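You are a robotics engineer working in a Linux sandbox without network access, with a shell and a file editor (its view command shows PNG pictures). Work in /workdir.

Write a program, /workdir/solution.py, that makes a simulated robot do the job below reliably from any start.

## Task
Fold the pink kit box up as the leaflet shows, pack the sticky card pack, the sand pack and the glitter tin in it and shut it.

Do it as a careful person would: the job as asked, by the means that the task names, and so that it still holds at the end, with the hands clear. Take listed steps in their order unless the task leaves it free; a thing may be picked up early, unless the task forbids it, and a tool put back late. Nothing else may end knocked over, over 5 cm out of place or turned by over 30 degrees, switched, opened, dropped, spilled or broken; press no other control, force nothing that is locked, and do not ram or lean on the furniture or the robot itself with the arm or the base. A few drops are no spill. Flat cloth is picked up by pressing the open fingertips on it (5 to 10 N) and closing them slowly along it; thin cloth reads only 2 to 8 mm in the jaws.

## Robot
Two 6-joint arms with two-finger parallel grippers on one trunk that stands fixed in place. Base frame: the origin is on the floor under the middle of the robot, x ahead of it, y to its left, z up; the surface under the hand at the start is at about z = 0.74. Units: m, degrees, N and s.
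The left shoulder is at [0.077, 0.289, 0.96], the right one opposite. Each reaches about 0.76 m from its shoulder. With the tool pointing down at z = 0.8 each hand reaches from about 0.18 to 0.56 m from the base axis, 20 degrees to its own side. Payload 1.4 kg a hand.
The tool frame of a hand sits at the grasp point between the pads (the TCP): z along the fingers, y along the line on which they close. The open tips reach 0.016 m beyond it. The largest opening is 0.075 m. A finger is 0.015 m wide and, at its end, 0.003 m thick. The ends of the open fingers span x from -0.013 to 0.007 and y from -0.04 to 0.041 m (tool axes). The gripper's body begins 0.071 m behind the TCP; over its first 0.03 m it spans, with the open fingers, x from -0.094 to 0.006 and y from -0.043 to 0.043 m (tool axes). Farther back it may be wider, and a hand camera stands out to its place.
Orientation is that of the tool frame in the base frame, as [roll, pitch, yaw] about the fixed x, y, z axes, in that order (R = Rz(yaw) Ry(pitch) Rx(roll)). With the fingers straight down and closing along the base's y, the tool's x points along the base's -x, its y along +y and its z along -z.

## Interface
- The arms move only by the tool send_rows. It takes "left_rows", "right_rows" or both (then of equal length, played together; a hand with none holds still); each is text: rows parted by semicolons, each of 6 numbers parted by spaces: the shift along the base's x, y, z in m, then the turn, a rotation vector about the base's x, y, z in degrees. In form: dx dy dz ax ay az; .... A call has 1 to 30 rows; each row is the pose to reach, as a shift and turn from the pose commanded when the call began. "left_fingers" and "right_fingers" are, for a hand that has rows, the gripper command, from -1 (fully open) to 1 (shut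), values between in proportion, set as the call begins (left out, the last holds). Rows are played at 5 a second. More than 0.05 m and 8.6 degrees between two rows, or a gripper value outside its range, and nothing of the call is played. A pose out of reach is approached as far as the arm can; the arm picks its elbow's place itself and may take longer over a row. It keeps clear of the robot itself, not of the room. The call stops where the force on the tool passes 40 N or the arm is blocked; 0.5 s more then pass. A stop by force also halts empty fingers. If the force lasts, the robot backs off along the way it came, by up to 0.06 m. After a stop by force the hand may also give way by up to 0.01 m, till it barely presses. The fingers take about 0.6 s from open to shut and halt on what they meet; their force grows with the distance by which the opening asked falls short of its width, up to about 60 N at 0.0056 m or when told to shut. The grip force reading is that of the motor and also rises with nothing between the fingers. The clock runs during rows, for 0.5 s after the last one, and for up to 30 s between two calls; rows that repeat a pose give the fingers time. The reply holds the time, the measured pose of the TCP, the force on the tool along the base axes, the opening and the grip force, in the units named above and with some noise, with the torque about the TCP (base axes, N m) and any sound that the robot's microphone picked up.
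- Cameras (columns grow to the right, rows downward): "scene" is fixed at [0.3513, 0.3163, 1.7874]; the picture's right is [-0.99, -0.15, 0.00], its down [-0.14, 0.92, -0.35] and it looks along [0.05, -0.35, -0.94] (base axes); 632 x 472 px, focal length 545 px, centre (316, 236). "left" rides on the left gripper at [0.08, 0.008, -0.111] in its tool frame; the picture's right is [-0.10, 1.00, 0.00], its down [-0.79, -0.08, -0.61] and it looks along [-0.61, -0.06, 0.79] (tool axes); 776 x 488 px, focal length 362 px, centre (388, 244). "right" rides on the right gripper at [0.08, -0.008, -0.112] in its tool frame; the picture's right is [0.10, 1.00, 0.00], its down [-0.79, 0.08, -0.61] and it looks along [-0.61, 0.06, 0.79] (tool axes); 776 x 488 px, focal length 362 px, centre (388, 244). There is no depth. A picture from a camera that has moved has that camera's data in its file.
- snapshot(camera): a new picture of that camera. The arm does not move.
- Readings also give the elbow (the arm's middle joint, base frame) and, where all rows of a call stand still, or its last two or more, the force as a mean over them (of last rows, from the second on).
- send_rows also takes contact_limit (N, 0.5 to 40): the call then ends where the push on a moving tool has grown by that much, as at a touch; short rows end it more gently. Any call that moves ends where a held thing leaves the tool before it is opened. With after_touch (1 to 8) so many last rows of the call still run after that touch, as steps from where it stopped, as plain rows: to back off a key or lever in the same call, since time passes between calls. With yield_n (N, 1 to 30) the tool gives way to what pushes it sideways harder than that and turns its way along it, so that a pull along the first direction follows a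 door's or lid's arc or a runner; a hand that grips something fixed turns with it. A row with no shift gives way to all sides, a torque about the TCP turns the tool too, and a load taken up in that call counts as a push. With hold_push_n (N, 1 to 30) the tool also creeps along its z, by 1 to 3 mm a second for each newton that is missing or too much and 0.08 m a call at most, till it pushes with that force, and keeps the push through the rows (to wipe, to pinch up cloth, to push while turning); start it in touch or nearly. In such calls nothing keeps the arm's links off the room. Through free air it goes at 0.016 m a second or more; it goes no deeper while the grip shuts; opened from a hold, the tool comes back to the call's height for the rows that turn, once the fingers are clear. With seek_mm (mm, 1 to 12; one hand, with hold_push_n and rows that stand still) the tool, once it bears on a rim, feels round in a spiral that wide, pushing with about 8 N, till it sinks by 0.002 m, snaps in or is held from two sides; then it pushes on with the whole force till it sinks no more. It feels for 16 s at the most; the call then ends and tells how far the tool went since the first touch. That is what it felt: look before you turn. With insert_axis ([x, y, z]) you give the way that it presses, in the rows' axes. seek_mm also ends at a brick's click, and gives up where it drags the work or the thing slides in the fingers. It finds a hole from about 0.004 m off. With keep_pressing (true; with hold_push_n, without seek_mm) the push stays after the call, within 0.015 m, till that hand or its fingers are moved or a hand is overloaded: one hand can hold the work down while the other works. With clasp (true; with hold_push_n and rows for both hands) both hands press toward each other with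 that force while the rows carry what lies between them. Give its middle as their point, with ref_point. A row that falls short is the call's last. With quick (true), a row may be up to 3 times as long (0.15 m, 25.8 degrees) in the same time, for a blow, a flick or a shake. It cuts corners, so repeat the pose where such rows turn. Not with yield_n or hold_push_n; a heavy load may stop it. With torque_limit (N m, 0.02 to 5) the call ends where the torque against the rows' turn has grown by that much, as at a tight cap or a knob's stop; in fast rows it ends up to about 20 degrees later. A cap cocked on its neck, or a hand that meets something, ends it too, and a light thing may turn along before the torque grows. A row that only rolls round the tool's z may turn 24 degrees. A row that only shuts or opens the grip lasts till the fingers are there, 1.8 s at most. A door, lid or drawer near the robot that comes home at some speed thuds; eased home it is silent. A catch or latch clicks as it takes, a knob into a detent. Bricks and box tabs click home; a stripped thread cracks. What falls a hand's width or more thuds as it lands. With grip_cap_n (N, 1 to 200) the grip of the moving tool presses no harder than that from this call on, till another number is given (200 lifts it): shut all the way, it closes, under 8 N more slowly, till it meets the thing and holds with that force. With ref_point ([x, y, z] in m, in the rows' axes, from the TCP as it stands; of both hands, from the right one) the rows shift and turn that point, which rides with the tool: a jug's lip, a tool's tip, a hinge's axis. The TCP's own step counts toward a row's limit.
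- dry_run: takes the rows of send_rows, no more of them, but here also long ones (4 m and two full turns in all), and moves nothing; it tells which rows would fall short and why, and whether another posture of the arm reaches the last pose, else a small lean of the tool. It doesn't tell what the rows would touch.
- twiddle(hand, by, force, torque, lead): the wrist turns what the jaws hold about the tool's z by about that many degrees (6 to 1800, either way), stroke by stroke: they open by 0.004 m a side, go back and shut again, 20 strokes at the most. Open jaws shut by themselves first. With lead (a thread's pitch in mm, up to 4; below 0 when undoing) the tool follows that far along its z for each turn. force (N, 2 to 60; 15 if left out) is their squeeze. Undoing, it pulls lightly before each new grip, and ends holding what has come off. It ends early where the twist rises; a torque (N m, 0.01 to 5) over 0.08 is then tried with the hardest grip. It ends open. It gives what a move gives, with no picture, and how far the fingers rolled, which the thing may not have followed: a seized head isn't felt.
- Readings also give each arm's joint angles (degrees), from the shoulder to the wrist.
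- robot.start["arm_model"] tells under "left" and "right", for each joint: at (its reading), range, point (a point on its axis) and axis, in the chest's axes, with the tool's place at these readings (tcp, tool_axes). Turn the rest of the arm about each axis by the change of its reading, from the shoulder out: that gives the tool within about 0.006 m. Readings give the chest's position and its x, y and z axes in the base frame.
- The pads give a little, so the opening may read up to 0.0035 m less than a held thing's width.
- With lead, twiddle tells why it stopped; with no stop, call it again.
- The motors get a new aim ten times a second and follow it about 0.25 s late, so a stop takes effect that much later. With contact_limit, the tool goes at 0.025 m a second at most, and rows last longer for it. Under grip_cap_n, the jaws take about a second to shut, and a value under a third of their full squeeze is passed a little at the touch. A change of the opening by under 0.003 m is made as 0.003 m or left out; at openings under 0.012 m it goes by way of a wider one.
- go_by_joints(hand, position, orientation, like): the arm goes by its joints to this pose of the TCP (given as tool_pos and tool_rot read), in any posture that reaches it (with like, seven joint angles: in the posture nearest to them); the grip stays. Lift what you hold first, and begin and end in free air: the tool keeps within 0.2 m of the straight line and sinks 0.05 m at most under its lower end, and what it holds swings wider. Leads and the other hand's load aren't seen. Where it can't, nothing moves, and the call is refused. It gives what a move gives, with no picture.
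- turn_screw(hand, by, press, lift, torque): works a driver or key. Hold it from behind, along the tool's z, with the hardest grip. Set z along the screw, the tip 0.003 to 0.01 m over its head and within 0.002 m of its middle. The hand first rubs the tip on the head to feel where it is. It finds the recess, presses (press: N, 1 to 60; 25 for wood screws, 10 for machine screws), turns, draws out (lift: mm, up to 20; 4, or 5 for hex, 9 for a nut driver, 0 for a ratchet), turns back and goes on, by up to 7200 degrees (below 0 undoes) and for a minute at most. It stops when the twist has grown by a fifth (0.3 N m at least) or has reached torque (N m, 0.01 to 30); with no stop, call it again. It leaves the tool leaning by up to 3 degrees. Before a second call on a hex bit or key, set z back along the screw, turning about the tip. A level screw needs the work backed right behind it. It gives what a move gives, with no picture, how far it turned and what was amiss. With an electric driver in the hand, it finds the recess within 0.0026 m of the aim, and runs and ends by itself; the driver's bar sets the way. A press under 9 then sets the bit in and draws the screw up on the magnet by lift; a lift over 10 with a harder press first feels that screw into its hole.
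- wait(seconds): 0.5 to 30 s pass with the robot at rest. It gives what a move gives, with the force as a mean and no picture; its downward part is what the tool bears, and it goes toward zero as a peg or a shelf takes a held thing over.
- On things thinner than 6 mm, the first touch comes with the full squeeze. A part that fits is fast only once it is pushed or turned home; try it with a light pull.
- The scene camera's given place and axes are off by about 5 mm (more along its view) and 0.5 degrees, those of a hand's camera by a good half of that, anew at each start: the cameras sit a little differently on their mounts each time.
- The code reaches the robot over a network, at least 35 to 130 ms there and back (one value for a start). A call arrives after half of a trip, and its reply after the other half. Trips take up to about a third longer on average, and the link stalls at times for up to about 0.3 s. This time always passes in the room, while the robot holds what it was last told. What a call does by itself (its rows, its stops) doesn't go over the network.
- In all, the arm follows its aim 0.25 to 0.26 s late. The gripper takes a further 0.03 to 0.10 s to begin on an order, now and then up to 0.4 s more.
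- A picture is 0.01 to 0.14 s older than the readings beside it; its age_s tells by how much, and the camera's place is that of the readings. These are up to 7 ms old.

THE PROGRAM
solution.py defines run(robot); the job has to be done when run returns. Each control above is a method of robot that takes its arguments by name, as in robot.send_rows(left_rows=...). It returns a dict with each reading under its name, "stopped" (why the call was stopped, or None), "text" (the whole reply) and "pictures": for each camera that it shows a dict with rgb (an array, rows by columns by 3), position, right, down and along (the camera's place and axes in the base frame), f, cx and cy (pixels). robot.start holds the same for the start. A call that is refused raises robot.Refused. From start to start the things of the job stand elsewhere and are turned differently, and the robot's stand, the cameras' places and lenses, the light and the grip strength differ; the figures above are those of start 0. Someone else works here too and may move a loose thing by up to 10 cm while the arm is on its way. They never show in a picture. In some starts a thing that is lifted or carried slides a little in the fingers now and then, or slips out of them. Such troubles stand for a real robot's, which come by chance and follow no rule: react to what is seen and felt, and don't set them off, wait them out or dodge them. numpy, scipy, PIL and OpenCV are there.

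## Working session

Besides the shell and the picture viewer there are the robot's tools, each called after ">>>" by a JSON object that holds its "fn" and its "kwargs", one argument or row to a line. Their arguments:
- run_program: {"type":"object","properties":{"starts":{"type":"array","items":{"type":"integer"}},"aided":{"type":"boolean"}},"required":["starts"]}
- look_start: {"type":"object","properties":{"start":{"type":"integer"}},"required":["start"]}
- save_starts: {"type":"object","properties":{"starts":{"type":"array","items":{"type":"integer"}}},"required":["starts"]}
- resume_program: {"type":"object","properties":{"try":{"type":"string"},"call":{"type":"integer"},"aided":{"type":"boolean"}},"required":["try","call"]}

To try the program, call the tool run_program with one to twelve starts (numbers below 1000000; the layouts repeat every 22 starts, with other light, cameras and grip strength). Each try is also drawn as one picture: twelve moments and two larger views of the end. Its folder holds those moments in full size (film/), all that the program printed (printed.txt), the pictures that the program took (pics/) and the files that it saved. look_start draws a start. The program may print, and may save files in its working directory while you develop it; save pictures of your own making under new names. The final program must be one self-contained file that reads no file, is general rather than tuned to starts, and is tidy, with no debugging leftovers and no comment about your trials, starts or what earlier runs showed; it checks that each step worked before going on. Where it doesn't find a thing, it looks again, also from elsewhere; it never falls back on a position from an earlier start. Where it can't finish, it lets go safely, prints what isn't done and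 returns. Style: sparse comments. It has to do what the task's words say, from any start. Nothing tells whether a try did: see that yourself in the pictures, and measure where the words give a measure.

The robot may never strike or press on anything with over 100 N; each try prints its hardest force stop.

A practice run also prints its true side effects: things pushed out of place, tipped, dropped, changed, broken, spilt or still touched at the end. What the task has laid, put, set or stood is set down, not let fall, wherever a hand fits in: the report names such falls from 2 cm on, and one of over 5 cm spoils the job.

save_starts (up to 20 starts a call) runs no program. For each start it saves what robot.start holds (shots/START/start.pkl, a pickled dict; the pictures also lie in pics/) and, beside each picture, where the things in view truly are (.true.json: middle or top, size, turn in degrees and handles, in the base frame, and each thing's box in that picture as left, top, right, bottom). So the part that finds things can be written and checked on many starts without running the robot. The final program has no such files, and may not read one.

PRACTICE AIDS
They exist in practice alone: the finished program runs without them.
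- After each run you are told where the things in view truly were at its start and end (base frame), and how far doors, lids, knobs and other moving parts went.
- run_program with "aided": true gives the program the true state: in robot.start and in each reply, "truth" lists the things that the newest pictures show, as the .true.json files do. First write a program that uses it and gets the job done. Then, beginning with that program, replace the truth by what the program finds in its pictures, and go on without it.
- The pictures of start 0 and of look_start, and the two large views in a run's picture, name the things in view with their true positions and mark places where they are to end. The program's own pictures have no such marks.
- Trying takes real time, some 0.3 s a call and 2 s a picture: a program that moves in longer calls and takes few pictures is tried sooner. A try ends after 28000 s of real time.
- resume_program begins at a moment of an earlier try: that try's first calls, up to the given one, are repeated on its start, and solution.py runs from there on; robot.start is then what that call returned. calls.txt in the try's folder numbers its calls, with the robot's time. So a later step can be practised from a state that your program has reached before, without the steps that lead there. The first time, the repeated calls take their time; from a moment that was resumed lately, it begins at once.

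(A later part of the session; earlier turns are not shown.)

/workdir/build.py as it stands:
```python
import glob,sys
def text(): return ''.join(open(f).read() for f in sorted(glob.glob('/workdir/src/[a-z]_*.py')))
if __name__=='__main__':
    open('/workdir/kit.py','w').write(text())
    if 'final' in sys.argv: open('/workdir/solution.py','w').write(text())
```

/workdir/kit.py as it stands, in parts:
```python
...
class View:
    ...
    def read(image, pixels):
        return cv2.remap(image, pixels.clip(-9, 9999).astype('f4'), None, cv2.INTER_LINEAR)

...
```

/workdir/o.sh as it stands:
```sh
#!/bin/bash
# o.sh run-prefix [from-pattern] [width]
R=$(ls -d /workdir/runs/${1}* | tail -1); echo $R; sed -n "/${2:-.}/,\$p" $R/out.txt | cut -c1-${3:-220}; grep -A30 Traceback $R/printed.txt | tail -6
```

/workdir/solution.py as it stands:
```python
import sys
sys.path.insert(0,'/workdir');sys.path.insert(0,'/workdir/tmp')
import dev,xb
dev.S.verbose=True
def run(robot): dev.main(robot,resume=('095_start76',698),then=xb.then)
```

```bash
cd /workdir && ./o.sh 100 | cut -c1-170 | grep -vE "press_home|land:|go:" | tail -n +24 | head -70
```

```text
#742 look slr 0.98 moved[-5 -6] 1.0 err[-3 0] -1 lf-11 l+4 7.3s 
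#743 
=== #743 shut  t=1021 real=79 [414 1 -180]
#745 look l 0.91 moved[0 3] 0.7 err[-3 4] 0 lf-10 l+5  
#750 pin:1909>fold_flap L e[-1 2 -5] F[0 0 -15] g10.5
#753 look rl 0.88 moved[1 4] -1.0 err[-2 3] -1 lf-13  
#754 bend:1880>fold_flap R e[2 3 0] F[-2 0 -4] g32.4
#755 bend:1881>fold_flap R e[4 3 -2] F[-1 -1 2] g32.4
#758 grip:384>pinch R e[0 -1 1] F[-1 1 -2] g2.0 lf=20
#759 bend:1884>fold_flap R e[-1 -4 -5] F[2 0 3] g2.0 bw=0 l=26 lf=116
#760 bend:1885>fold_flap
#761 bend:1886>fold_flap R e[-2 -4 -4] F[5 -1 10] g2.0 BOX=[408 -4 742 -179 0] scp=[433 8 751 -180 0] sp=[369 -13 752 -89 0] gt=[436 -45 753 -157 0] l=35 lf=65
#762 release:1352>bend R e[-1 -5 -3] F[3 0 7] g2.0
#763 grip:384>release R e[1 1 -2] F[2 -2 5] g24.2 lf=62
#764 release:1354>bend R e[-4 -2 -1] F[4 -1 4] g24.2
#765 fold_flap:1918>shut L e[-5 -1 -2] F[2 0 1] g10.1 bw=13
#770 look slr 0.98 moved[-1 -3] 0.5 err[-3 -1] -0 lf-8 l+13 bw-11  
#771 
=== #771 shut  t=1064 real=131 [413 -3 -179]
#773 look l 0.91 moved[2 5] 0.5 err[-2 3] 0 lf-9 bw-9 l+13  
#778 pin:1909>fold_flap L e[2 2 0] F[0 4 -21] g10.9
#781 look rl 0.80 moved[2 0] -0.4 err[0 2] -0 l+9  
#782 bend:1880>fold_flap R e[3 4 -3] F[1 -2 3] g17.9
#783 bend:1881>fold_flap R e[3 3 -2] F[2 -2 4] g17.9
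#786 grip:384>pinch R e[-1 0 0] F[0 0 0] g2.0 lf=57
#787 bend:1884>fold_flap R e[-1 -3 -4] F[1 0 3] g2.0 bw=0 l=28 lf=114
#788 bend:1885>fold_flap
#789 bend:1886>fold_flap R e[-1 -2 -1] F[1 1 1] g2.0 BOX=[408 -8 741 -179 0] scp=[433 4 751 180 0] sp=[368 -16 752 -89 0] gt=[435 -48 752 -157 0] l=32 lf=67
#790 release:1352>bend R e[-1 -2 0] F[0 1 1] g2.0
#791 grip:384>release R e[0 -2 0] F[1 0 2] g24.2 l=35 lf=64
#792 release:1354>bend R e[-3 -2 -1] F[2 0 3] g24.2
#793 fold_flap:1918>shut L e[-4 1 -1] F[1 -2 2] g10.1 bw=8
#798 look slr 0.97 moved[-3 0] -0.4 err[-2 -1] -1 lf-6 l+8 bw-6  
#799 
=== #799 shut  t=1105 real=177 [412 -7 -180]
#801 look l 0.96 moved[1 4] 0.9 err[-2 3] 0 lf-5 bw-5 l+7  
#806 pin:1909>shut L e[2 2 0] F[0 3 -19] g10.9
#809 look rl 0.93 moved[-1 -4] -0.5 err[-2 -1] -0 l+5  
#810 stand_lid:1936>shut R e[-4 0 0] F[2 0 -1] g0.0 BOX=[409 -13 741 -179 0] scp=[434 -1 751 -179 0] sp=[369 -22 752 -88 0] gt=[436 -54 752 -156 0] bw=48 l=46 wt=90 iw=90
#811 stand_lid:1937>shut R e[0 4 -9] F[0 -3 0] g66.3 bw=90 l=53
#812 stand_lid:1939>shut R e[2 9 -6] F[0 -7 -4] g66.7 l=59
#813 shut:1953 L e[-2 -1 -2] F[1 0 0] g9.7 BOX=[408 -7 741 -179 0] scp=[433 5 751 -179 0] sp=[368 -16 752 -88 0] gt=[436 -48 752 -156 0] bw=87 l=64
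#814 shut:1955 L e[-2 2 -3] F[0 -2 7] g41.7
#815 look l 0.97 moved[5 -2] 1.0 err[2 -2] 1  
#816 shut:1959 L e[-2 2 -2] F[0 0 -4] g41.7
#817 shut:1960 L e[0 0 -1] F[0 0 -1] g41.7 l=71
#819 shut:1964 L e[-1 2 -3] F[0 1 0] g41.7 R e[2 5 -7] F[-1 -1 5] g66.7 bw=85 l=74 lf=67
#820 shut:1964 L e[1 2 -2] F[-1 2 4] g42.1 R e[3 4 -7] F[-1 -2 6] g66.7 scp=[432 8 751 -179 0] lf=84
#821 shut:1964 L e[-2 4 -1] F[1 4 -10] g42.1 R e[2 4 -7] F[-1 -3 7] g66.7 BOX=[409 -4 742 -179 0] sp=[369 -13 752 -89 0] lf=104
#822 shut:1964 L e[0 1 -1] F[0 4 -4] g42.1 R e[2 3 -6] F[-1 -3 6] g66.7 gt=[435 -45 752 -156 0] l=78
#823 shut:1964 L e[1 1 -2] F[0 4 -3] g42.1 R e[2 3 -6] F[-1 -3 6] g66.7 l=83
#824 shut:1964 L e[-1 1 -3] F[1 0 -4] g41.7 R e[2 1 -4] F[0 0 3] g66.3 BOX=[407 4 741 -177 0] scp=[432 17 751 -178 0] sp=[368 -6 752 -87 0] gt=[436 -36 752 -155 0] lf=92
#825 shut:1967 L e[-5 6 -3] F[1 -2 2] g41.7 l=87
#828 shut:1969 R e[-5 -1 -2] F[2 1 1] g66.3
#829 shut:1970 L e[-4 0 -3] F[1 -1 -1] g41.7
#834 look slr 0.99 moved[-5 -4] 1.0 err[-3 -1] -0 lf+5 7.2s 
#835 
=== #835 press_lid  t=1164 real=255 [412 6 -177]
#837 look l 0.92 moved[2 1] 0.9 err[-1 -1] 1 lf+5  
#838 press_lid:1986 L e[0 -2 0] F[1 0 -9] g0.0
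#841 press_lid:1989 L e[-2 -1 -4] F[0 0 2] g0.0
#844 press_lid:1989 L e[-3 -1 -2] F[1 0 0] g0.0
#848 look slr 0.97 moved[-2 0] -0.6 err[-3 0] 0 lf+6 7.3s 
LEFT []
END t=1184 real=281 calls=848 lbe=90 ls=90 bw=87 llw=88 lfe=90 l=95 fw=89 wt=89 rbe=89 rs=90 iw=90 rfe=90 rlw=88 lf=85
```

```bash
cd /workdir && python3 mock.py '[12]' && python3 build.py final && python3 -c "
import ast,sys
s=open('solution.py').read();ast.parse(s);print(len(s.splitlines()),'lines; longest',max(map(len,s.splitlines())))" && grep -nE "open\(|pickle|truth|/workdir" solution.py
```

```text
12 [   0.45   -0.12 -113.  ] [] [359, 2251] 27s sa:l(0, 0) st:r(180, 0) gl:l(120, -12) lever(r 1 -1 0) r1(34 -13 -60)7 r1(34 -13 -120)4 l-1(42 -2 180)4 l-1(42 -2 180)0 l0(42 -2 180)0 l0(48 -1 148)3 l0(49 6 172)3 l0(42 -2 180)3 st:r(180, 12) sa:l(0, 0) gl:l(90, 24)
2278 lines; longest 138
1902:    def flap_open(self):
1947:        if self.flap_open():
```

>>> {"fn": "run_program", "kwargs": {
  "starts": [100,101,102,103,104,105,106,107,108,109,110,111]
}}

```text
start 100: the program ran to its end; ended at 1149 s after 800 calls; force stops 0; side effects: none; picture: runs/101_start100/film.png
truly, at the start (base frame, m): pink kit box middle [0.45, -0.124, 0.741], turned -113.0 degrees; sticky card pack middle [0.282, -0.307, 0.748], turned -76.0 degrees; pink kit box inside top [0.452, -0.125, 0.743], turned -113.0 degrees; sand pack middle [0.43, 0.083, 0.749], turned -114.0 degrees; glitter tin middle [0.268, 0.012, 0.749], turned 13.0 degrees; pink kit box inner wall middle [0.318, -0.068, 0.741], turned to 0.0 degrees (shut 90.0, open 0.0); pink kit box wall top middle [0.342, -0.078, 0.741], turned to -0.0 degrees (shut 90.0, open 0.0); pink kit box left front ear middle [0.402, 0.004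, 0.741], turned to -0.0 degrees (shut 90.0, open 0.0); pink kit box front wall middle [0.366, -0.088, 0.741], turned to -0.0 degrees (shut 90.0, open 0.0); pink kit box right front ear middle [0.324, -0.178, 0.741], turned to -0.0 degrees (shut 90.0, open 0.0); pink kit box right side middle [0.411, -0.215, 0.741], turned to -0.0 degrees (shut 90.0, open 0.0); pink kit box left side middle [0.489, -0.033, 0.741], turned to -0.0 degrees (shut 90.0, open 0.0); pink kit box right back ear middle [0.495, -0.251, 0.741], turned to 0.0 degrees (shut 90.0, open 0.0); pink kit box back wall middle [0.534, -0.16, 0.741], turned to -0.0 degrees (shut 90.0, open 0.0); pink kit box left back ear middle [0.573, -0.069, 0.741], turned to 0.0 degrees (shut 90.0, open 0.0); pink kit box right lid wing middle [0.581, -0.277, 0.741], turned to 0.0 degrees (shut 90.0, open 0.0)
truly, at the end (base frame, m): pink kit box middle [0.415, -0.006, 0.741], turned 180.0 degrees; pink kit box wall top middle [0.416, 0.06, 0.787], turned to 80.3 degrees (shut 90.0, open 0.0); pink kit box back wall middle [0.415, -0.077, 0.764], turned to 87.0 degrees (shut 90.0, open 0.0); pink kit box front wall middle [0.416, 0.063, 0.764], turned to 89.4 degrees (shut 90.0, open 0.0); pink kit box lid flap middle [0.416, 0.051, 0.773], turned to 88.2 degrees (shut 90.0, open 0.0); pink kit box inner wall middle [0.416, 0.056, 0.765], turned to 98.7 degrees (shut 90.0, open 0.0); pink kit box lid middle [0.415, -0.014, 0.789], turned to 91.0 degrees (shut 90.0, open 0.0); pink kit box right lid wing middle [0.343, -0.01, 0.772], turned to 87.8 degrees (shut 90.0, open 0.0); pink kit box right side middle [0.338, -0.006, 0.764], turned to 89.1 degrees (shut 90.0, open 0.0); pink kit box left side middle [0.492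, -0.007, 0.764], turned to 89.1 degrees (shut 90.0, open 0.0)
truly, parts that move: pink kit box inner wall turns from 90 (shut) to 0 (open) degrees: 0 at the start, 0 to 110 on the way, 98.7 at the end; pink kit box wall top turns from 90 (shut) to 0 (open) degrees: -0 at the start, -0 to 96.1 on the way, 80.3 at the end; pink kit box left front ear turns from 90 (shut) to 0 (open) degrees: -0 at the start, -33.3 to 157.2 on the way, 89.6 at the end; pink kit box front wall turns from 90 (shut) to 0 (open) degrees: -0 at the start, -0.7 to 90.6 on the way, 89.4 at the end; pink kit box right front ear turns from 90 (shut) to 0 (open) degrees: -0 at the start, -30.7 to 158.5 on the way, 89.7 at the end; pink kit box right side turns from 90 (shut) to 0 (open) degrees: -0 at the start, -0 to 149.4 on the way, 89.1 at the end; pink kit box left side turns from 90 (shut) to 0 (open) degrees: -0 at the start, -0 to 150 on the way, 89.1 at the end; pink kit box right back ear turns from 90 (shut) to 0 (open) degrees: 0 at the start, -31.3 to 162.9 on the way, 89.3 at the end
The box is folded, packed and shut.

start 101: the program ran to its end; ended at 1098 s after 765 calls; force stops 0; side effects: none; picture: runs/101_start101/film.png
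truly, at the start (base frame, m): pink kit box middle [0.397, -0.122, 0.741], turned 29.0 degrees; sticky card pack middle [0.344, -0.379, 0.748], turned -118.0 degrees; pink kit box inside top [0.397, -0.12, 0.743], turned 29.0 degrees; sand pack middle [0.558, 0.171, 0.749], turned 156.0 degrees; glitter tin middle [0.424, 0.172, 0.749], turned 86.0 degrees; pink kit box left front ear middle [0.357, -0.253, 0.741], turned to -0.0 degrees (shut 90.0, open 0.0); pink kit box lid flap middle [0.27, 0.105, 0.741], turned to 0.0 degrees (shut 90.0, open 0.0); pink kit box left side middle [0.311, -0.17, 0.741], turned to -0.0 degrees (shut 90.0, open 0.0); pink kit box lid middle [0.31, 0.034, 0.741], turned to -0.0 degrees (shut 90.0, open 0.0); pink kit box right lid wing middle [0.386, 0.08, 0.741], turned to 0.0 degrees (shut 90.0, open 0.0); pink kit box front wall middle [0.442, -0.202, 0.741], turned to -0.0 degrees (shut 90.0, open 0.0); pink kit box wall top middle [0.455, -0.224, 0.741], turned to -0.0 degrees (shut 90.0, open 0.0); pink kit box inner wall middle [0.468, -0.247, 0.741], turned to 0.0 degrees (shut 90.0, open 0.0); pink kit box left lid wing middle [0.231, -0.008, 0.741], turned to 0.0 degrees (shut 90.0, open 0.0); pink kit box left back ear middle [0.267, -0.091, 0.741], turned to 0.0 degrees (shut 90.0, open 0.0); pink kit box back wall middle [0.353, -0.042, 0.741], turned to -0.0 degrees (shut 90.0, open 0.0)
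truly, at the end (base frame, m): pink kit box inside top [0.418, -0.009, 0.743], turned -180.0 degrees; pink kit box wall top middle [0.418, 0.059, 0.787], turned to 80.4 degrees (shut 90.0, open 0.0); pink kit box back wall middle [0.418, -0.077, 0.764], turned to 89.4 degrees (shut 90.0, open 0.0); pink kit box front wall middle [0.418, 0.062, 0.764], turned to 89.4 degrees (shut 90.0, open 0.0); pink kit box inner wall middle [0.418, 0.055, 0.765], turned to 98.5 degrees (shut 90.0, open 0.0); pink kit box lid flap middle [0.418, 0.051, 0.764], turned to 87.7 degrees (shut 90.0, open 0.0); pink kit box lid middle [0.418, -0.013, 0.784], turned to 92.4 degrees (shut 90.0, open 0.0); pink kit box right lid wing middle [0.345, -0.011, 0.767], turned to 87.6 degrees (shut 90.0, open 0.0); pink kit box right side middle [0.341, -0.007, 0.764], turned to 89.3 degrees (shut 90.0, open 0.0); pink kit box left side middle [0.495, -0.007, 0.764], turned to 89.4 degrees (shut 90.0, open 0.0)
truly, parts that move: pink kit box left front ear turns from 90 (shut) to 0 (open) degrees: -0 at the start, -32.2 to 159.8 on the way, 89.6 at the end; pink kit box lid flap turns from 90 (shut) to 0 (open) degrees: 0 at the start, -14.8 to 122.1 on the way, 87.7 at the end; pink kit box left side turns from 90 (shut) to 0 (open) degrees: -0 at the start, -0 to 149.7 on the way, 89.4 at the end; pink kit box lid turns from 90 (shut) to 0 (open) degrees: -0 at the start, -0.7 to 92.4 on the way, 92.4 at the end; pink kit box right lid wing turns from 90 (shut) to 0 (open) degrees: 0 at the start, 0 to 153.9 on the way, 87.6 at the end; pink kit box front wall turns from 90 (shut) to 0 (open) degrees: -0 at the start, -0 to 90.7 on the way, 89.4 at the end; pink kit box wall top turns from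 90 (shut) to 0 (open) degrees: -0 at the start, -0 to 94.2 on the way, 80.4 at the end; pink kit box inner wall turns from 90 (shut) to 0 (open) degrees: 0 at the start, 0 to 106.8 on the way, 98.5 at the end
The box is folded, packed and shut.

start 102: the program ran to its end; ended at 1004 s after 681 calls; force stops 0; side effects: none; picture: runs/101_start102/film.png
truly, at the start (base frame, m): pink kit box middle [0.481, 0.011, 0.741], turned -132.0 degrees; sticky card pack middle [0.416, -0.276, 0.748], turned -107.0 degrees; pink kit box inside top [0.482, 0.01, 0.743], turned -132.0 degrees; sand pack middle [0.563, 0.223, 0.749], turned -113.0 degrees; glitter tin middle [0.612, 0.354, 0.749], turned 155.0 degrees; pink kit box right lid wing middle [0.556, -0.176, 0.741], turned to 0.0 degrees (shut 90.0, open 0.0); pink kit box right back ear middle [0.482, -0.124, 0.741], turned to 0.0 degrees (shut 90.0, open 0.0)
truly, at the end (base frame, m): pink kit box inside top [0.407, -0.011, 0.743], turned 180.0 degrees; pink kit box back wall middle [0.406, -0.08, 0.764], turned to 87.3 degrees (shut 90.0, open 0.0); pink kit box wall top middle [0.407, 0.057, 0.787], turned to 78.0 degrees (shut 90.0, open 0.0); pink kit box front wall middle [0.407, 0.06, 0.764], turned to 89.5 degrees (shut 90.0, open 0.0); pink kit box inner wall middle [0.407, 0.053, 0.766], turned to 100.9 degrees (shut 90.0, open 0.0); pink kit box lid middle [0.407, -0.017, 0.785], turned to 94.1 degrees (shut 90.0, open 0.0); pink kit box right lid wing middle [0.334, -0.014, 0.768], turned to 87.7 degrees (shut 90.0, open 0.0); pink kit box right side middle [0.33, -0.009, 0.764], turned to 89.4 degrees (shut 90.0, open 0.0); pink kit box left side middle [0.484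, -0.01, 0.764], turned to 89.4 degrees (shut 90.0, open 0.0)
truly, parts that move: pink kit box right lid wing turns from 90 (shut) to 0 (open) degrees: 0 at the start, 0 to 154.2 on the way, 87.7 at the end; pink kit box right back ear turns from 90 (shut) to 0 (open) degrees: 0 at the start, -31.9 to 164.2 on the way, 89.3 at the end; pink kit box right front ear turns from 90 (shut) to 0 (open) degrees: -0 at the start, -31.3 to 162.4 on the way, 89.6 at the end; pink kit box front wall turns from 90 (shut) to 0 (open) degrees: -0 at the start, -0 to 90.7 on the way, 89.5 at the end; pink kit box right side turns from 90 (shut) to 0 (open) degrees: -0 at the start, -0 to 149.6 on the way, 89.4 at the end; pink kit box wall top turns from 90 (shut) to 0 (open) degrees: -0 at the start, -0 to 91.5 on the way, 78 at the end; pink kit box inner wall turns from 90 (shut) to 0 (open) degrees: 0 at the start, 0 to 110.5 on the way, 100.9 at the end; pink kit box back wall turns from 90 (shut) to 0 (open) degrees: -0 at the start, -1.2 to 90.6 on the way, 87.3 at the end
The box is folded, packed and shut.

start 103: the program ran to its end; ended at 1078 s after 730 calls; force stops 0; side effects: none; picture: runs/101_start103/film.png
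truly, at the start (base frame, m): pink kit box middle [0.498, 0.073, 0.741], turned 99.0 degrees; sticky card pack middle [0.549, -0.206, 0.748], turned -167.0 degrees; pink kit box inside top [0.496, 0.072, 0.743], turned 99.0 degrees; sand pack middle [0.506, 0.365, 0.749], turned -17.0 degrees; glitter tin middle [0.461, 0.267, 0.749], turned 92.0 degrees; pink kit box left lid wing middle [0.333, -0.044, 0.741], turned to 0.0 degrees (shut 90.0, open 0.0); pink kit box left back ear middle [0.424, -0.04, 0.741], turned to 0.0 degrees (shut 90.0, open 0.0); pink kit box lid middle [0.322, 0.044, 0.741], turned to 0.0 degrees (shut 90.0, open 0.0); pink kit box lid flap middle [0.241, 0.032, 0.741], turned to -0.0 degrees (shut 90.0, open 0.0); pink kit box back wall middle [0.407, 0.058, 0.741], turned to -0.0 degrees (shut 90.0, open 0.0); pink kit box left side middle [0.514, -0.025, 0.741], turned to -0.0 degrees (shut 90.0, open 0.0); pink kit box right lid wing middle [0.305, 0.132, 0.741], turned to 0.0 degrees (shut 90.0, open 0.0); pink kit box right back ear middle [0.393, 0.156, 0.741], turned to 0.0 degrees (shut 90.0, open 0.0); pink kit box right side middle [0.483, 0.17, 0.741], turned to -0.0 degrees (shut 90.0, open 0.0); pink kit box left front ear middle [0.607, -0.01, 0.741], turned to -0.0 degrees (shut 90.0, open 0.0); pink kit box front wall middle [0.589, 0.087, 0.741], turned to -0.0 degrees (shut 90.0, open 0.0)
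truly, at the end (base frame, m): pink kit box inside top [0.403, -0.007, 0.743], turned 179.0 degrees; pink kit box wall top middle [0.404, 0.061, 0.787], turned to 78.1 degrees (shut 90.0, open 0.0); pink kit box back wall middle [0.402, -0.074, 0.764], turned to 90.4 degrees (shut 90.0, open 0.0); pink kit box front wall middle [0.404, 0.064, 0.764], turned to 89.5 degrees (shut 90.0, open 0.0); pink kit box inner wall middle [0.404, 0.057, 0.766], turned to 100.8 degrees (shut 90.0, open 0.0); pink kit box lid flap middle [0.404, 0.054, 0.766], turned to 89.8 degrees (shut 90.0, open 0.0); pink kit box lid middle [0.403, -0.009, 0.785], turned to 90.6 degrees (shut 90.0, open 0.0); pink kit box right lid wing middle [0.33, -0.006, 0.769], turned to 87.5 degrees (shut 90.0, open 0.0); pink kit box right side middle [0.326, -0.003, 0.764], turned to 89.2 degrees (shut 90.0, open 0.0); pink kit box left side middle [0.48, -0.006, 0.764], turned to 89.2 degrees (shut 90.0, open 0.0)
truly, parts that move: pink kit box left lid wing turns from 90 (shut) to 0 (open) degrees: 0 at the start, 0 to 153.6 on the way, 87.5 at the end; pink kit box left back ear turns from 90 (shut) to 0 (open) degrees: 0 at the start, -32.4 to 160.8 on the way, 90.8 at the end; pink kit box lid turns from 90 (shut) to 0 (open) degrees: 0 at the start, -2.3 to 90.6 on the way, 90.6 at the end; pink kit box lid flap turns from 90 (shut) to 0 (open) degrees: -0 at the start, -13 to 122.6 on the way, 89.8 at the end; pink kit box back wall turns from 90 (shut) to 0 (open) degrees: -0 at the start, -0.9 to 90.6 on the way, 90.4 at the end; pink kit box left side turns from 90 (shut) to 0 (open) degrees: -0 at the start, -0 to 149.6 on the way, 89.2 at the end; pink kit box right lid wing turns from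 90 (shut) to 0 (open) degrees: 0 at the start, 0 to 153.7 on the way, 87.5 at the end; pink kit box right back ear turns from 90 (shut) to 0 (open) degrees: 0 at the start, -31.3 to 164.9 on the way, 92 at the end
The box is folded, packed and shut.

start 104: the program ran to its end; ended at 1058 s after 729 calls; force stops 0; side effects: none; picture: runs/101_start104/film.png
truly, at the start (base frame, m): pink kit box middle [0.35, 0.002, 0.741], turned -87.0 degrees; sticky card pack middle [0.296, -0.171, 0.748], turned -22.0 degrees; pink kit box inside top [0.352, 0.002, 0.743], turned -87.0 degrees; sand pack middle [0.27, 0.217, 0.749], turned 164.0 degrees; glitter tin middle [0.36, 0.284, 0.749], turned -146.0 degrees; pink kit box right side middle [0.355, -0.097, 0.741], turned to -0.0 degrees (shut 90.0, open 0.0); pink kit box right front ear middle [0.261, -0.101, 0.741], turned to -0.0 degrees (shut 90.0, open 0.0); pink kit box front wall middle [0.259, -0.002, 0.741], turned to -0.0 degrees (shut 90.0, open 0.0); pink kit box left side middle [0.346, 0.101, 0.741], turned to -0.0 degrees (shut 90.0, open 0.0); pink kit box right back ear middle [0.446, -0.093, 0.741], turned to 0.0 degrees (shut 90.0, open 0.0); pink kit box wall top middle [0.233, -0.003, 0.741], turned to -0.0 degrees (shut 90.0, open 0.0); pink kit box left back ear middle [0.437, 0.105, 0.741], turned to 0.0 degrees (shut 90.0, open 0.0); pink kit box inner wall middle [0.207, -0.004, 0.741], turned to 0.0 degrees (shut 90.0, open 0.0); pink kit box back wall middle [0.442, 0.006, 0.741], turned to -0.0 degrees (shut 90.0, open 0.0); pink kit box left front ear middle [0.252, 0.097, 0.741], turned to -0.0 degrees (shut 90.0, open 0.0); pink kit box left lid wing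 middle [0.527, 0.099, 0.741], turned to 0.0 degrees (shut 90.0, open 0.0)
truly, at the end (base frame, m): pink kit box inside top [0.415, -0.014, 0.743], turned -179.0 degrees; pink kit box back wall middle [0.416, -0.082, 0.764], turned to 87.2 degrees (shut 90.0, open 0.0); pink kit box wall top middle [0.415, 0.054, 0.787], turned to 81.3 degrees (shut 90.0, open 0.0); pink kit box front wall middle [0.415, 0.057, 0.764], turned to 89.4 degrees (shut 90.0, open 0.0); pink kit box inner wall middle [0.415, 0.05, 0.765], turned to 97.7 degrees (shut 90.0, open 0.0); pink kit box lid flap middle [0.415, 0.045, 0.766], turned to 85.9 degrees (shut 90.0, open 0.0); pink kit box right lid wing middle [0.343, -0.018, 0.769], turned to 87.5 degrees (shut 90.0, open 0.0); pink kit box lid middle [0.415, -0.019, 0.785], turned to 93.7 degrees (shut 90.0, open 0.0); pink kit box right side middle [0.339, -0.013, 0.764], turned to 89.3 degrees (shut 90.0, open 0.0); pink kit box left side middle [0.492, -0.011, 0.764], turned to 89.3 degrees (shut 90.0, open 0.0)
truly, parts that move: pink kit box right side turns from 90 (shut) to 0 (open) degrees: -0 at the start, -0 to 149.3 on the way, 89.3 at the end; pink kit box right front ear turns from 90 (shut) to 0 (open) degrees: -0 at the start, -30.7 to 158.4 on the way, 89.6 at the end; pink kit box front wall turns from 90 (shut) to 0 (open) degrees: -0 at the start, -0 to 90.6 on the way, 89.4 at the end; pink kit box left side turns from 90 (shut) to 0 (open) degrees: -0 at the start, -0 to 150.2 on the way, 89.3 at the end; pink kit box right back ear turns from 90 (shut) to 0 (open) degrees: 0 at the start, -31.2 to 164.2 on the way, 93.1 at the end; pink kit box wall top turns from 90 (shut) to 0 (open) degrees: -0 at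 the start, -0 to 95.5 on the way, 81.3 at the end; pink kit box left back ear turns from 90 (shut) to 0 (open) degrees: 0 at the start, -34.8 to 160.4 on the way, 90.5 at the end; pink kit box inner wall turns from 90 (shut) to 0 (open) degrees: 0 at the start, 0 to 105.6 on the way, 97.7 at the end
The box is folded, packed and shut.

start 105: the program ran to its end; ended at 1098 s after 729 calls; force stops 1, the hardest at 40 N; side effects: none; picture: runs/101_start105/film.png
truly, at the start (base frame, m): pink kit box middle [0.483, -0.165, 0.741], turned -11.0 degrees; sticky card pack middle [0.376, -0.447, 0.748], turned -148.0 degrees; pink kit box inside top [0.483, -0.163, 0.743], turned -11.0 degrees; sand pack middle [0.451, 0.235, 0.749], turned -87.0 degrees; glitter tin middle [0.524, 0.25, 0.749], turned -32.0 degrees; pink kit box left lid wing middle [0.432, 0.03, 0.741], turned to 0.0 degrees (shut 90.0, open 0.0); pink kit box left front ear middle [0.367, -0.238, 0.741], turned to -0.0 degrees (shut 90.0, open 0.0); pink kit box left side middle [0.386, -0.145, 0.741], turned to -0.0 degrees (shut 90.0, open 0.0); pink kit box left back ear middle [0.404, -0.056, 0.741], turned to 0.0 degrees (shut 90.0, open 0.0); pink kit box front wall middle [0.465, -0.255, 0.741], turned to -0.0 degrees (shut 90.0, open 0.0); pink kit box wall top middle [0.46, -0.28, 0.741], turned to -0.0 degrees (shut 90.0, open 0.0); pink kit box inner wall middle [0.455, -0.305, 0.741], turned to 0.0 degrees (shut 90.0, open 0.0); pink kit box lid middle [0.518, 0.01, 0.741], turned to 0.0 degrees (shut 90.0, open 0.0); pink kit box lid flap middle [0.534, 0.09, 0.741], turned to 0.0 degrees (shut 90.0, open 0.0); pink kit box back wall middle [0.501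, -0.075, 0.741], turned to -0.0 degrees (shut 90.0, open 0.0); pink kit box right front ear middle [0.562, -0.277, 0.741], turned to -0.0 degrees (shut 90.0, open 0.0)
truly, at the end (base frame, m): pink kit box middle [0.416, -0.01, 0.741], turned -179.0 degrees; pink kit box inside top [0.416, -0.011, 0.743], turned -179.0 degrees; pink kit box wall top middle [0.415, 0.056, 0.787], turned to 79.6 degrees (shut 90.0, open 0.0); pink kit box back wall middle [0.417, -0.08, 0.764], turned to 87.5 degrees (shut 90.0, open 0.0); pink kit box front wall middle [0.415, 0.06, 0.764], turned to 89.5 degrees (shut 90.0, open 0.0); pink kit box inner wall middle [0.415, 0.053, 0.766], turned to 99.3 degrees (shut 90.0, open 0.0); pink kit box lid flap middle [0.415, 0.048, 0.765], turned to 85.7 degrees (shut 90.0, open 0.0); pink kit box lid middle [0.416, -0.017, 0.785], turned to 93.9 degrees (shut 90.0, open 0.0); pink kit box right lid wing middle [0.343, -0.015, 0.768], turned to 87.6 degrees (shut 90.0, open 0.0); pink kit box right side middle [0.339, -0.011, 0.764], turned to 89.4 degrees (shut 90.0, open 0.0); pink kit box left side middle [0.493, -0.008, 0.764], turned to 89.4 degrees (shut 90.0, open 0.0)
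truly, parts that move: pink kit box left lid wing turns from 90 (shut) to 0 (open) degrees: 0 at the start, 0 to 154.5 on the way, 87.8 at the end; pink kit box left front ear turns from 90 (shut) to 0 (open) degrees: -0 at the start, -32.8 to 153.7 on the way, 89.6 at the end; pink kit box left side turns from 90 (shut) to 0 (open) degrees: -0 at the start, -0 to 149.9 on the way, 89.4 at the end; pink kit box left back ear turns from 90 (shut) to 0 (open) degrees: 0 at the start, -33.4 to 159.6 on the way, 89.8 at the end; pink kit box front wall turns from 90 (shut) to 0 (open) degrees: -0 at the start, -0 to 90.6 on the way, 89.5 at the end; pink kit box wall top turns from 90 (shut) to 0 (open) degrees: -0 at the start, -0 to 91.5 on the way, 79.6 at the end; pink kit box inner wall turns from 90 (shut) to 0 (open) degrees: 0 at the start, 0 to 110.1 on the way, 99.3 at the end; pink kit box lid turns from 90 (shut) to 0 (open) degrees: 0 at the start, -1 to 93.9 on the way, 93.9 at the end
The box is folded, packed and shut.

start 106: the program ran to its end; ended at 1057 s after 713 calls; force stops 0; side effects: none; picture: runs/101_start106/film.png
truly, at the start (base frame, m): pink kit box middle [0.361, -0.016, 0.741], turned -93.0 degrees; sticky card pack middle [0.449, -0.207, 0.748], turned -98.0 degrees; pink kit box inside top [0.362, -0.016, 0.743], turned -93.0 degrees; sand pack middle [0.411, 0.198, 0.749], turned 11.0 degrees; glitter tin middle [0.61, 0.144, 0.749], turned 32.0 degrees; pink kit box left front ear middle [0.272, 0.088, 0.741], turned to -0.0 degrees (shut 90.0, open 0.0); pink kit box left side middle [0.366, 0.083, 0.741], turned to -0.0 degrees (shut 90.0, open 0.0); pink kit box right side middle [0.355, -0.115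, 0.741], turned to -0.0 degrees (shut 90.0, open 0.0); pink kit box front wall middle [0.269, -0.011, 0.741], turned to -0.0 degrees (shut 90.0, open 0.0); pink kit box right front ear middle [0.261, -0.11, 0.741], turned to -0.0 degrees (shut 90.0, open 0.0); pink kit box wall top middle [0.243, -0.01, 0.741], turned to -0.0 degrees (shut 90.0, open 0.0); pink kit box left back ear middle [0.457, 0.077, 0.741], turned to 0.0 degrees (shut 90.0, open 0.0); pink kit box inner wall middle [0.218, -0.008, 0.741], turned to 0.0 degrees (shut 90.0, open 0.0); pink kit box right back ear middle [0.446, -0.12, 0.741], turned to 0.0 degrees (shut 90.0, open 0.0); pink kit box back wall middle [0.452, -0.021, 0.741], turned to -0.0 degrees (shut 90.0, open 0.0); pink kit box left lid wing middle [0.547, 0.062, 0.741], turned to 0.0 degrees (shut 90.0, open 0.0)
truly, at the end (base frame, m): pink kit box inside top [0.408, -0.004, 0.743], turned -179.0 degrees; pink kit box wall top middle [0.407, 0.064, 0.787], turned to 79.5 degrees (shut 90.0, open 0.0); pink kit box back wall middle [0.408, -0.073, 0.764], turned to 87.2 degrees (shut 90.0, open 0.0); pink kit box front wall middle [0.407, 0.067, 0.764], turned to 89.5 degrees (shut 90.0, open 0.0); pink kit box inner wall middle [0.407, 0.06, 0.766], turned to 99.4 degrees (shut 90.0, open 0.0); pink kit box lid flap middle [0.407, 0.055, 0.768], turned to 86.5 degrees (shut 90.0, open 0.0); pink kit box lid middle [0.408, -0.01, 0.786], turned to 93.1 degrees (shut 90.0, open 0.0); pink kit box right lid wing middle [0.335, -0.008, 0.769], turned to 87.9 degrees (shut 90.0, open 0.0); pink kit box right side middle [0.331, -0.003, 0.764], turned to 89.2 degrees (shut 90.0, open 0.0); pink kit box left side middle [0.484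, -0.002, 0.764], turned to 89.2 degrees (shut 90.0, open 0.0)
truly, parts that move: pink kit box left front ear turns from 90 (shut) to 0 (open) degrees: -0 at the start, -33.2 to 155.8 on the way, 89.6 at the end; pink kit box left side turns from 90 (shut) to 0 (open) degrees: -0 at the start, -0 to 149.9 on the way, 89.2 at the end; pink kit box right side turns from 90 (shut) to 0 (open) degrees: -0 at the start, -0 to 149.3 on the way, 89.2 at the end; pink kit box front wall turns from 90 (shut) to 0 (open) degrees: -0 at the start, -0.1 to 90.7 on the way, 89.5 at the end; pink kit box right front ear turns from 90 (shut) to 0 (open) degrees: -0 at the start, -30.6 to 157.3 on the way, 89.6 at the end; pink kit box wall top turns from 90 (shut) to 0 (open) degrees: -0 at the start, -0 to 95.3 on the way, 79.5 at the end; pink kit box left back ear turns from 90 (shut) to 0 (open) degrees: 0 at the start, -33.8 to 158.4 on the way, 89.3 at the end; pink kit box inner wall turns from 90 (shut) to 0 (open) degrees: 0 at the start, 0 to 106.5 on the way, 99.4 at the end
The box is folded, packed and shut.

start 107: the program ran to its end; ended at 2762 s after 2020 calls; force stops 0; side effects: none; picture: runs/101_start107/film.png
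truly, at the start (base frame, m): pink kit box middle [0.377, -0.002, 0.741], turned -74.0 degrees; sticky card pack middle [0.371, -0.21, 0.748], turned -102.0 degrees; pink kit box inside top [0.378, -0.001, 0.743], turned -74.0 degrees; sand pack middle [0.325, 0.308, 0.749], turned 114.0 degrees; glitter tin middle [0.574, 0.261, 0.749], turned -136.0 degrees; pink kit box wall top middle [0.264, -0.034, 0.741], turned to -0.0 degrees (shut 90.0, open 0.0); pink kit box front wall middle [0.288, -0.027, 0.741], turned to -0.0 degrees (shut 90.0, open 0.0); pink kit box inner wall middle [0.239, -0.041, 0.741], turned to 0.0 degrees (shut 90.0, open 0.0); pink kit box right front ear middle [0.313, -0.123, 0.741], turned to -0.0 degrees (shut 90.0, open 0.0); pink kit box left side middle [0.349, 0.094, 0.741], turned to -0.0 degrees (shut 90.0, open 0.0); pink kit box left front ear middle [0.259, 0.068, 0.741], turned to -0.0 degrees (shut 90.0, open 0.0); pink kit box left back ear middle [0.437, 0.118, 0.741], turned to 0.0 degrees (shut 90.0, open 0.0); pink kit box right side middle [0.404, -0.097, 0.741], turned to -0.0 degrees (shut 90.0, open 0.0); pink kit box left lid wing middle [0.526, 0.133, 0.741], turned to 0.0 degrees (shut 90.0, open 0.0); pink kit box back wall middle [0.465, 0.023, 0.741], turned to -0.0 degrees (shut 90.0, open 0.0); pink kit box right back ear middle [0.491, -0.072, 0.741], turned to 0.0 degrees (shut 90.0, open 0.0)
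truly, at the end (base frame, m): pink kit box middle [0.419, -0.006, 0.742], turned 179.0 degrees; sticky card pack middle [0.383, -0.124, 0.748], turned 180.0 degrees; pink kit box inside top [0.419, -0.008, 0.743], turned 179.0 degrees; sand pack middle [0.38, 0.387, 0.749], turned 114.0 degrees; glitter tin middle [0.489, 0.387, 0.749], turned -136.0 degrees; pink kit box lid flap middle [0.417, -0.211, 0.861], turned to 68.5 degrees (shut 90.0, open 0.0); pink kit box right lid wing middle [0.345, -0.155, 0.821], turned to 87.4 degrees (shut 90.0, open 0.0); pink kit box lid middle [0.417, -0.164, 0.806], turned to 0.5 degrees (shut 90.0, open 0.0); pink kit box left lid wing middle [0.49, -0.157, 0.821], turned to 87.3 degrees (shut 90.0, open 0.0); pink kit box back wall middle [0.418, -0.094, 0.755], turned to 35.7 degrees (shut 90.0, open 0.0); pink kit box right back ear middle [0.367, -0.071, 0.764], turned to 90.9 degrees (shut 90.0, open 0.0); pink kit box wall top middle [0.42, 0.06, 0.787], turned to 79.3 degrees (shut 90.0, open 0.0); pink kit box front wall middle [0.42, 0.063, 0.764], turned to 89.5 degrees (shut 90.0, open 0.0); pink kit box inner wall middle [0.42, 0.056, 0.766], turned to 99.6 degrees (shut 90.0, open 0.0); pink kit box left back ear middle [0.47, -0.072, 0.764], turned to 91.4 degrees (shut 90.0, open 0.0); pink kit box right side middle [0.343, -0.006, 0.764], turned to 89.6 degrees (shut 90.0, open 0.0)
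truly, parts that move: pink kit box wall top turns from 90 (shut) to 0 (open) degrees: -0 at the start, -0 to 94 on the way, 79.3 at the end; pink kit box front wall turns from 90 (shut) to 0 (open) degrees: -0 at the start, -0 to 90.7 on the way, 89.5 at the end; pink kit box inner wall turns from 90 (shut) to 0 (open) degrees: 0 at the start, 0 to 110.2 on the way, 99.6 at the end; pink kit box right front ear turns from 90 (shut) to 0 (open) degrees: -0 at the start, -29 to 158.4 on the way, 89.6 at the end; pink kit box left side turns from 90 (shut) to 0 (open) degrees: -0 at the start, -0 to 149.7 on the way, 88.8 at the end; pink kit box left front ear turns from 90 (shut) to 0 (open) degrees: -0 at the start, -32.2 to 156.1 on the way, 89.6 at the end; pink kit box left back ear turns from 90 (shut) to 0 (open) degrees: 0 at the start, -32.8 to 162.8 on the way, 91.4 at the end; pink kit box right side turns from 90 (shut) to 0 (open) degrees: -0 at the start, -0 to 148.9 on the way, 89.6 at the end
Trouble: the sticky card pack isn't seen
Trouble: the sticky card pack isn't seen
Trouble: the sticky card pack isn't seen
Trouble: the sticky card pack isn't seen
Trouble: the sticky card pack isn't seen
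Trouble: the sticky card pack isn't seen
Trouble: the sticky card pack isn't seen
Trouble: the sticky card pack isn't seen
Trouble: the sticky card pack isn't seen
Trouble: the sticky card pack isn't seen
Trouble: the sticky card pack isn't seen
Trouble: the sticky card pack isn't seen
Trouble: the sticky card pack isn't seen
Stopped: the step doesn't succeed
Not done: pack the items, shut the lid, press the lid home

start 108: the program ran to its end; ended at 1053 s after 740 calls; force stops 1, the hardest at 40 N; side effects: none; picture: runs/101_start108/film.png
truly, at the start (base frame, m): pink kit box middle [0.417, -0.015, 0.741], turned 107.0 degrees; sticky card pack middle [0.363, -0.315, 0.748], turned -85.0 degrees; pink kit box inside top [0.415, -0.015, 0.743], turned 107.0 degrees; sand pack middle [0.249, 0.199, 0.749], turned -101.0 degrees; glitter tin middle [0.417, 0.258, 0.749], turned -19.0 degrees; pink kit box left back ear middle [0.359, -0.136, 0.741], turned to 0.0 degrees (shut 90.0, open 0.0); pink kit box left lid wing middle [0.27, -0.153, 0.741], turned to 0.0 degrees (shut 90.0, open 0.0); pink kit box left side middle [0.446, -0.109, 0.741], turned to -0.0 degrees (shut 90.0, open 0.0); pink kit box right side middle [0.388, 0.08, 0.741], turned to -0.0 degrees (shut 90.0, open 0.0); pink kit box back wall middle [0.329, -0.042, 0.741], turned to -0.0 degrees (shut 90.0, open 0.0); pink kit box right back ear middle [0.301, 0.053, 0.741], turned to 0.0 degrees (shut 90.0, open 0.0); pink kit box right front ear middle [0.478, 0.108, 0.741], turned to -0.0 degrees (shut 90.0, open 0.0); pink kit box lid middle [0.247, -0.067, 0.741], turned to 0.0 degrees (shut 90.0, open 0.0); pink kit box left front ear middle [0.536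, -0.081, 0.741], turned to -0.0 degrees (shut 90.0, open 0.0); pink kit box lid flap middle [0.168, -0.092, 0.741], turned to 0.0 degrees (shut 90.0, open 0.0); pink kit box right lid wing middle [0.218, 0.017, 0.741], turned to 0.0 degrees (shut 90.0, open 0.0)
truly, at the end (base frame, m): pink kit box middle [0.413, 0.003, 0.741], turned -177.0 degrees; pink kit box inside top [0.413, 0.002, 0.743], turned -177.0 degrees; pink kit box wall top middle [0.41, 0.069, 0.787], turned to 79.7 degrees (shut 90.0, open 0.0); pink kit box front wall middle [0.41, 0.072, 0.764], turned to 89.4 degrees (shut 90.0, open 0.0); pink kit box back wall middle [0.416, -0.067, 0.764], turned to 87.2 degrees (shut 90.0, open 0.0); pink kit box inner wall middle [0.411, 0.065, 0.765], turned to 99.3 degrees (shut 90.0, open 0.0); pink kit box lid flap middle [0.411, 0.061, 0.767], turned to 86.3 degrees (shut 90.0, open 0.0); pink kit box right lid wing middle [0.341, -0.004, 0.769], turned to 87.6 degrees (shut 90.0, open 0.0); pink kit box lid middle [0.414, -0.004, 0.786], turned to 93.3 degrees (shut 90.0, open 0.0); pink kit box right side middle [0.337, 0.0, 0.764], turned to 89.2 degrees (shut 90.0, open 0.0); pink kit box left side middle [0.49, 0.007, 0.764], turned to 89.2 degrees (shut 90.0, open 0.0)
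truly, parts that move: pink kit box left back ear turns from 90 (shut) to 0 (open) degrees: 0 at the start, -33.8 to 163.3 on the way, 89.3 at the end; pink kit box left lid wing turns from 90 (shut) to 0 (open) degrees: 0 at the start, 0 to 154.6 on the way, 87.6 at the end; pink kit box left side turns from 90 (shut) to 0 (open) degrees: -0 at the start, -0 to 150 on the way, 89.2 at the end; pink kit box right side turns from 90 (shut) to 0 (open) degrees: -0 at the start, -0 to 149.4 on the way, 89.2 at the end; pink kit box back wall turns from 90 (shut) to 0 (open) degrees: -0 at the start, -0.9 to 90.6 on the way, 87.2 at the end; pink kit box right back ear turns from 90 (shut) to 0 (open) degrees: 0 at the start, -31.4 to 160.2 on the way, 89.3 at the end; pink kit box right front ear turns from 90 (shut) to 0 (open) degrees: -0 at the start, -30.8 to 156.4 on the way, 89.6 at the end; pink kit box lid turns from 90 (shut) to 0 (open) degrees: 0 at the start, -3.9 to 93.3 on the way, 93.3 at the end
Trouble: the sticky card pack has been moved
The box is folded, packed and shut.

start 109: the program ran to its end; ended at 1132 s after 762 calls; force stops 0; side effects: none; picture: runs/101_start109/film.png
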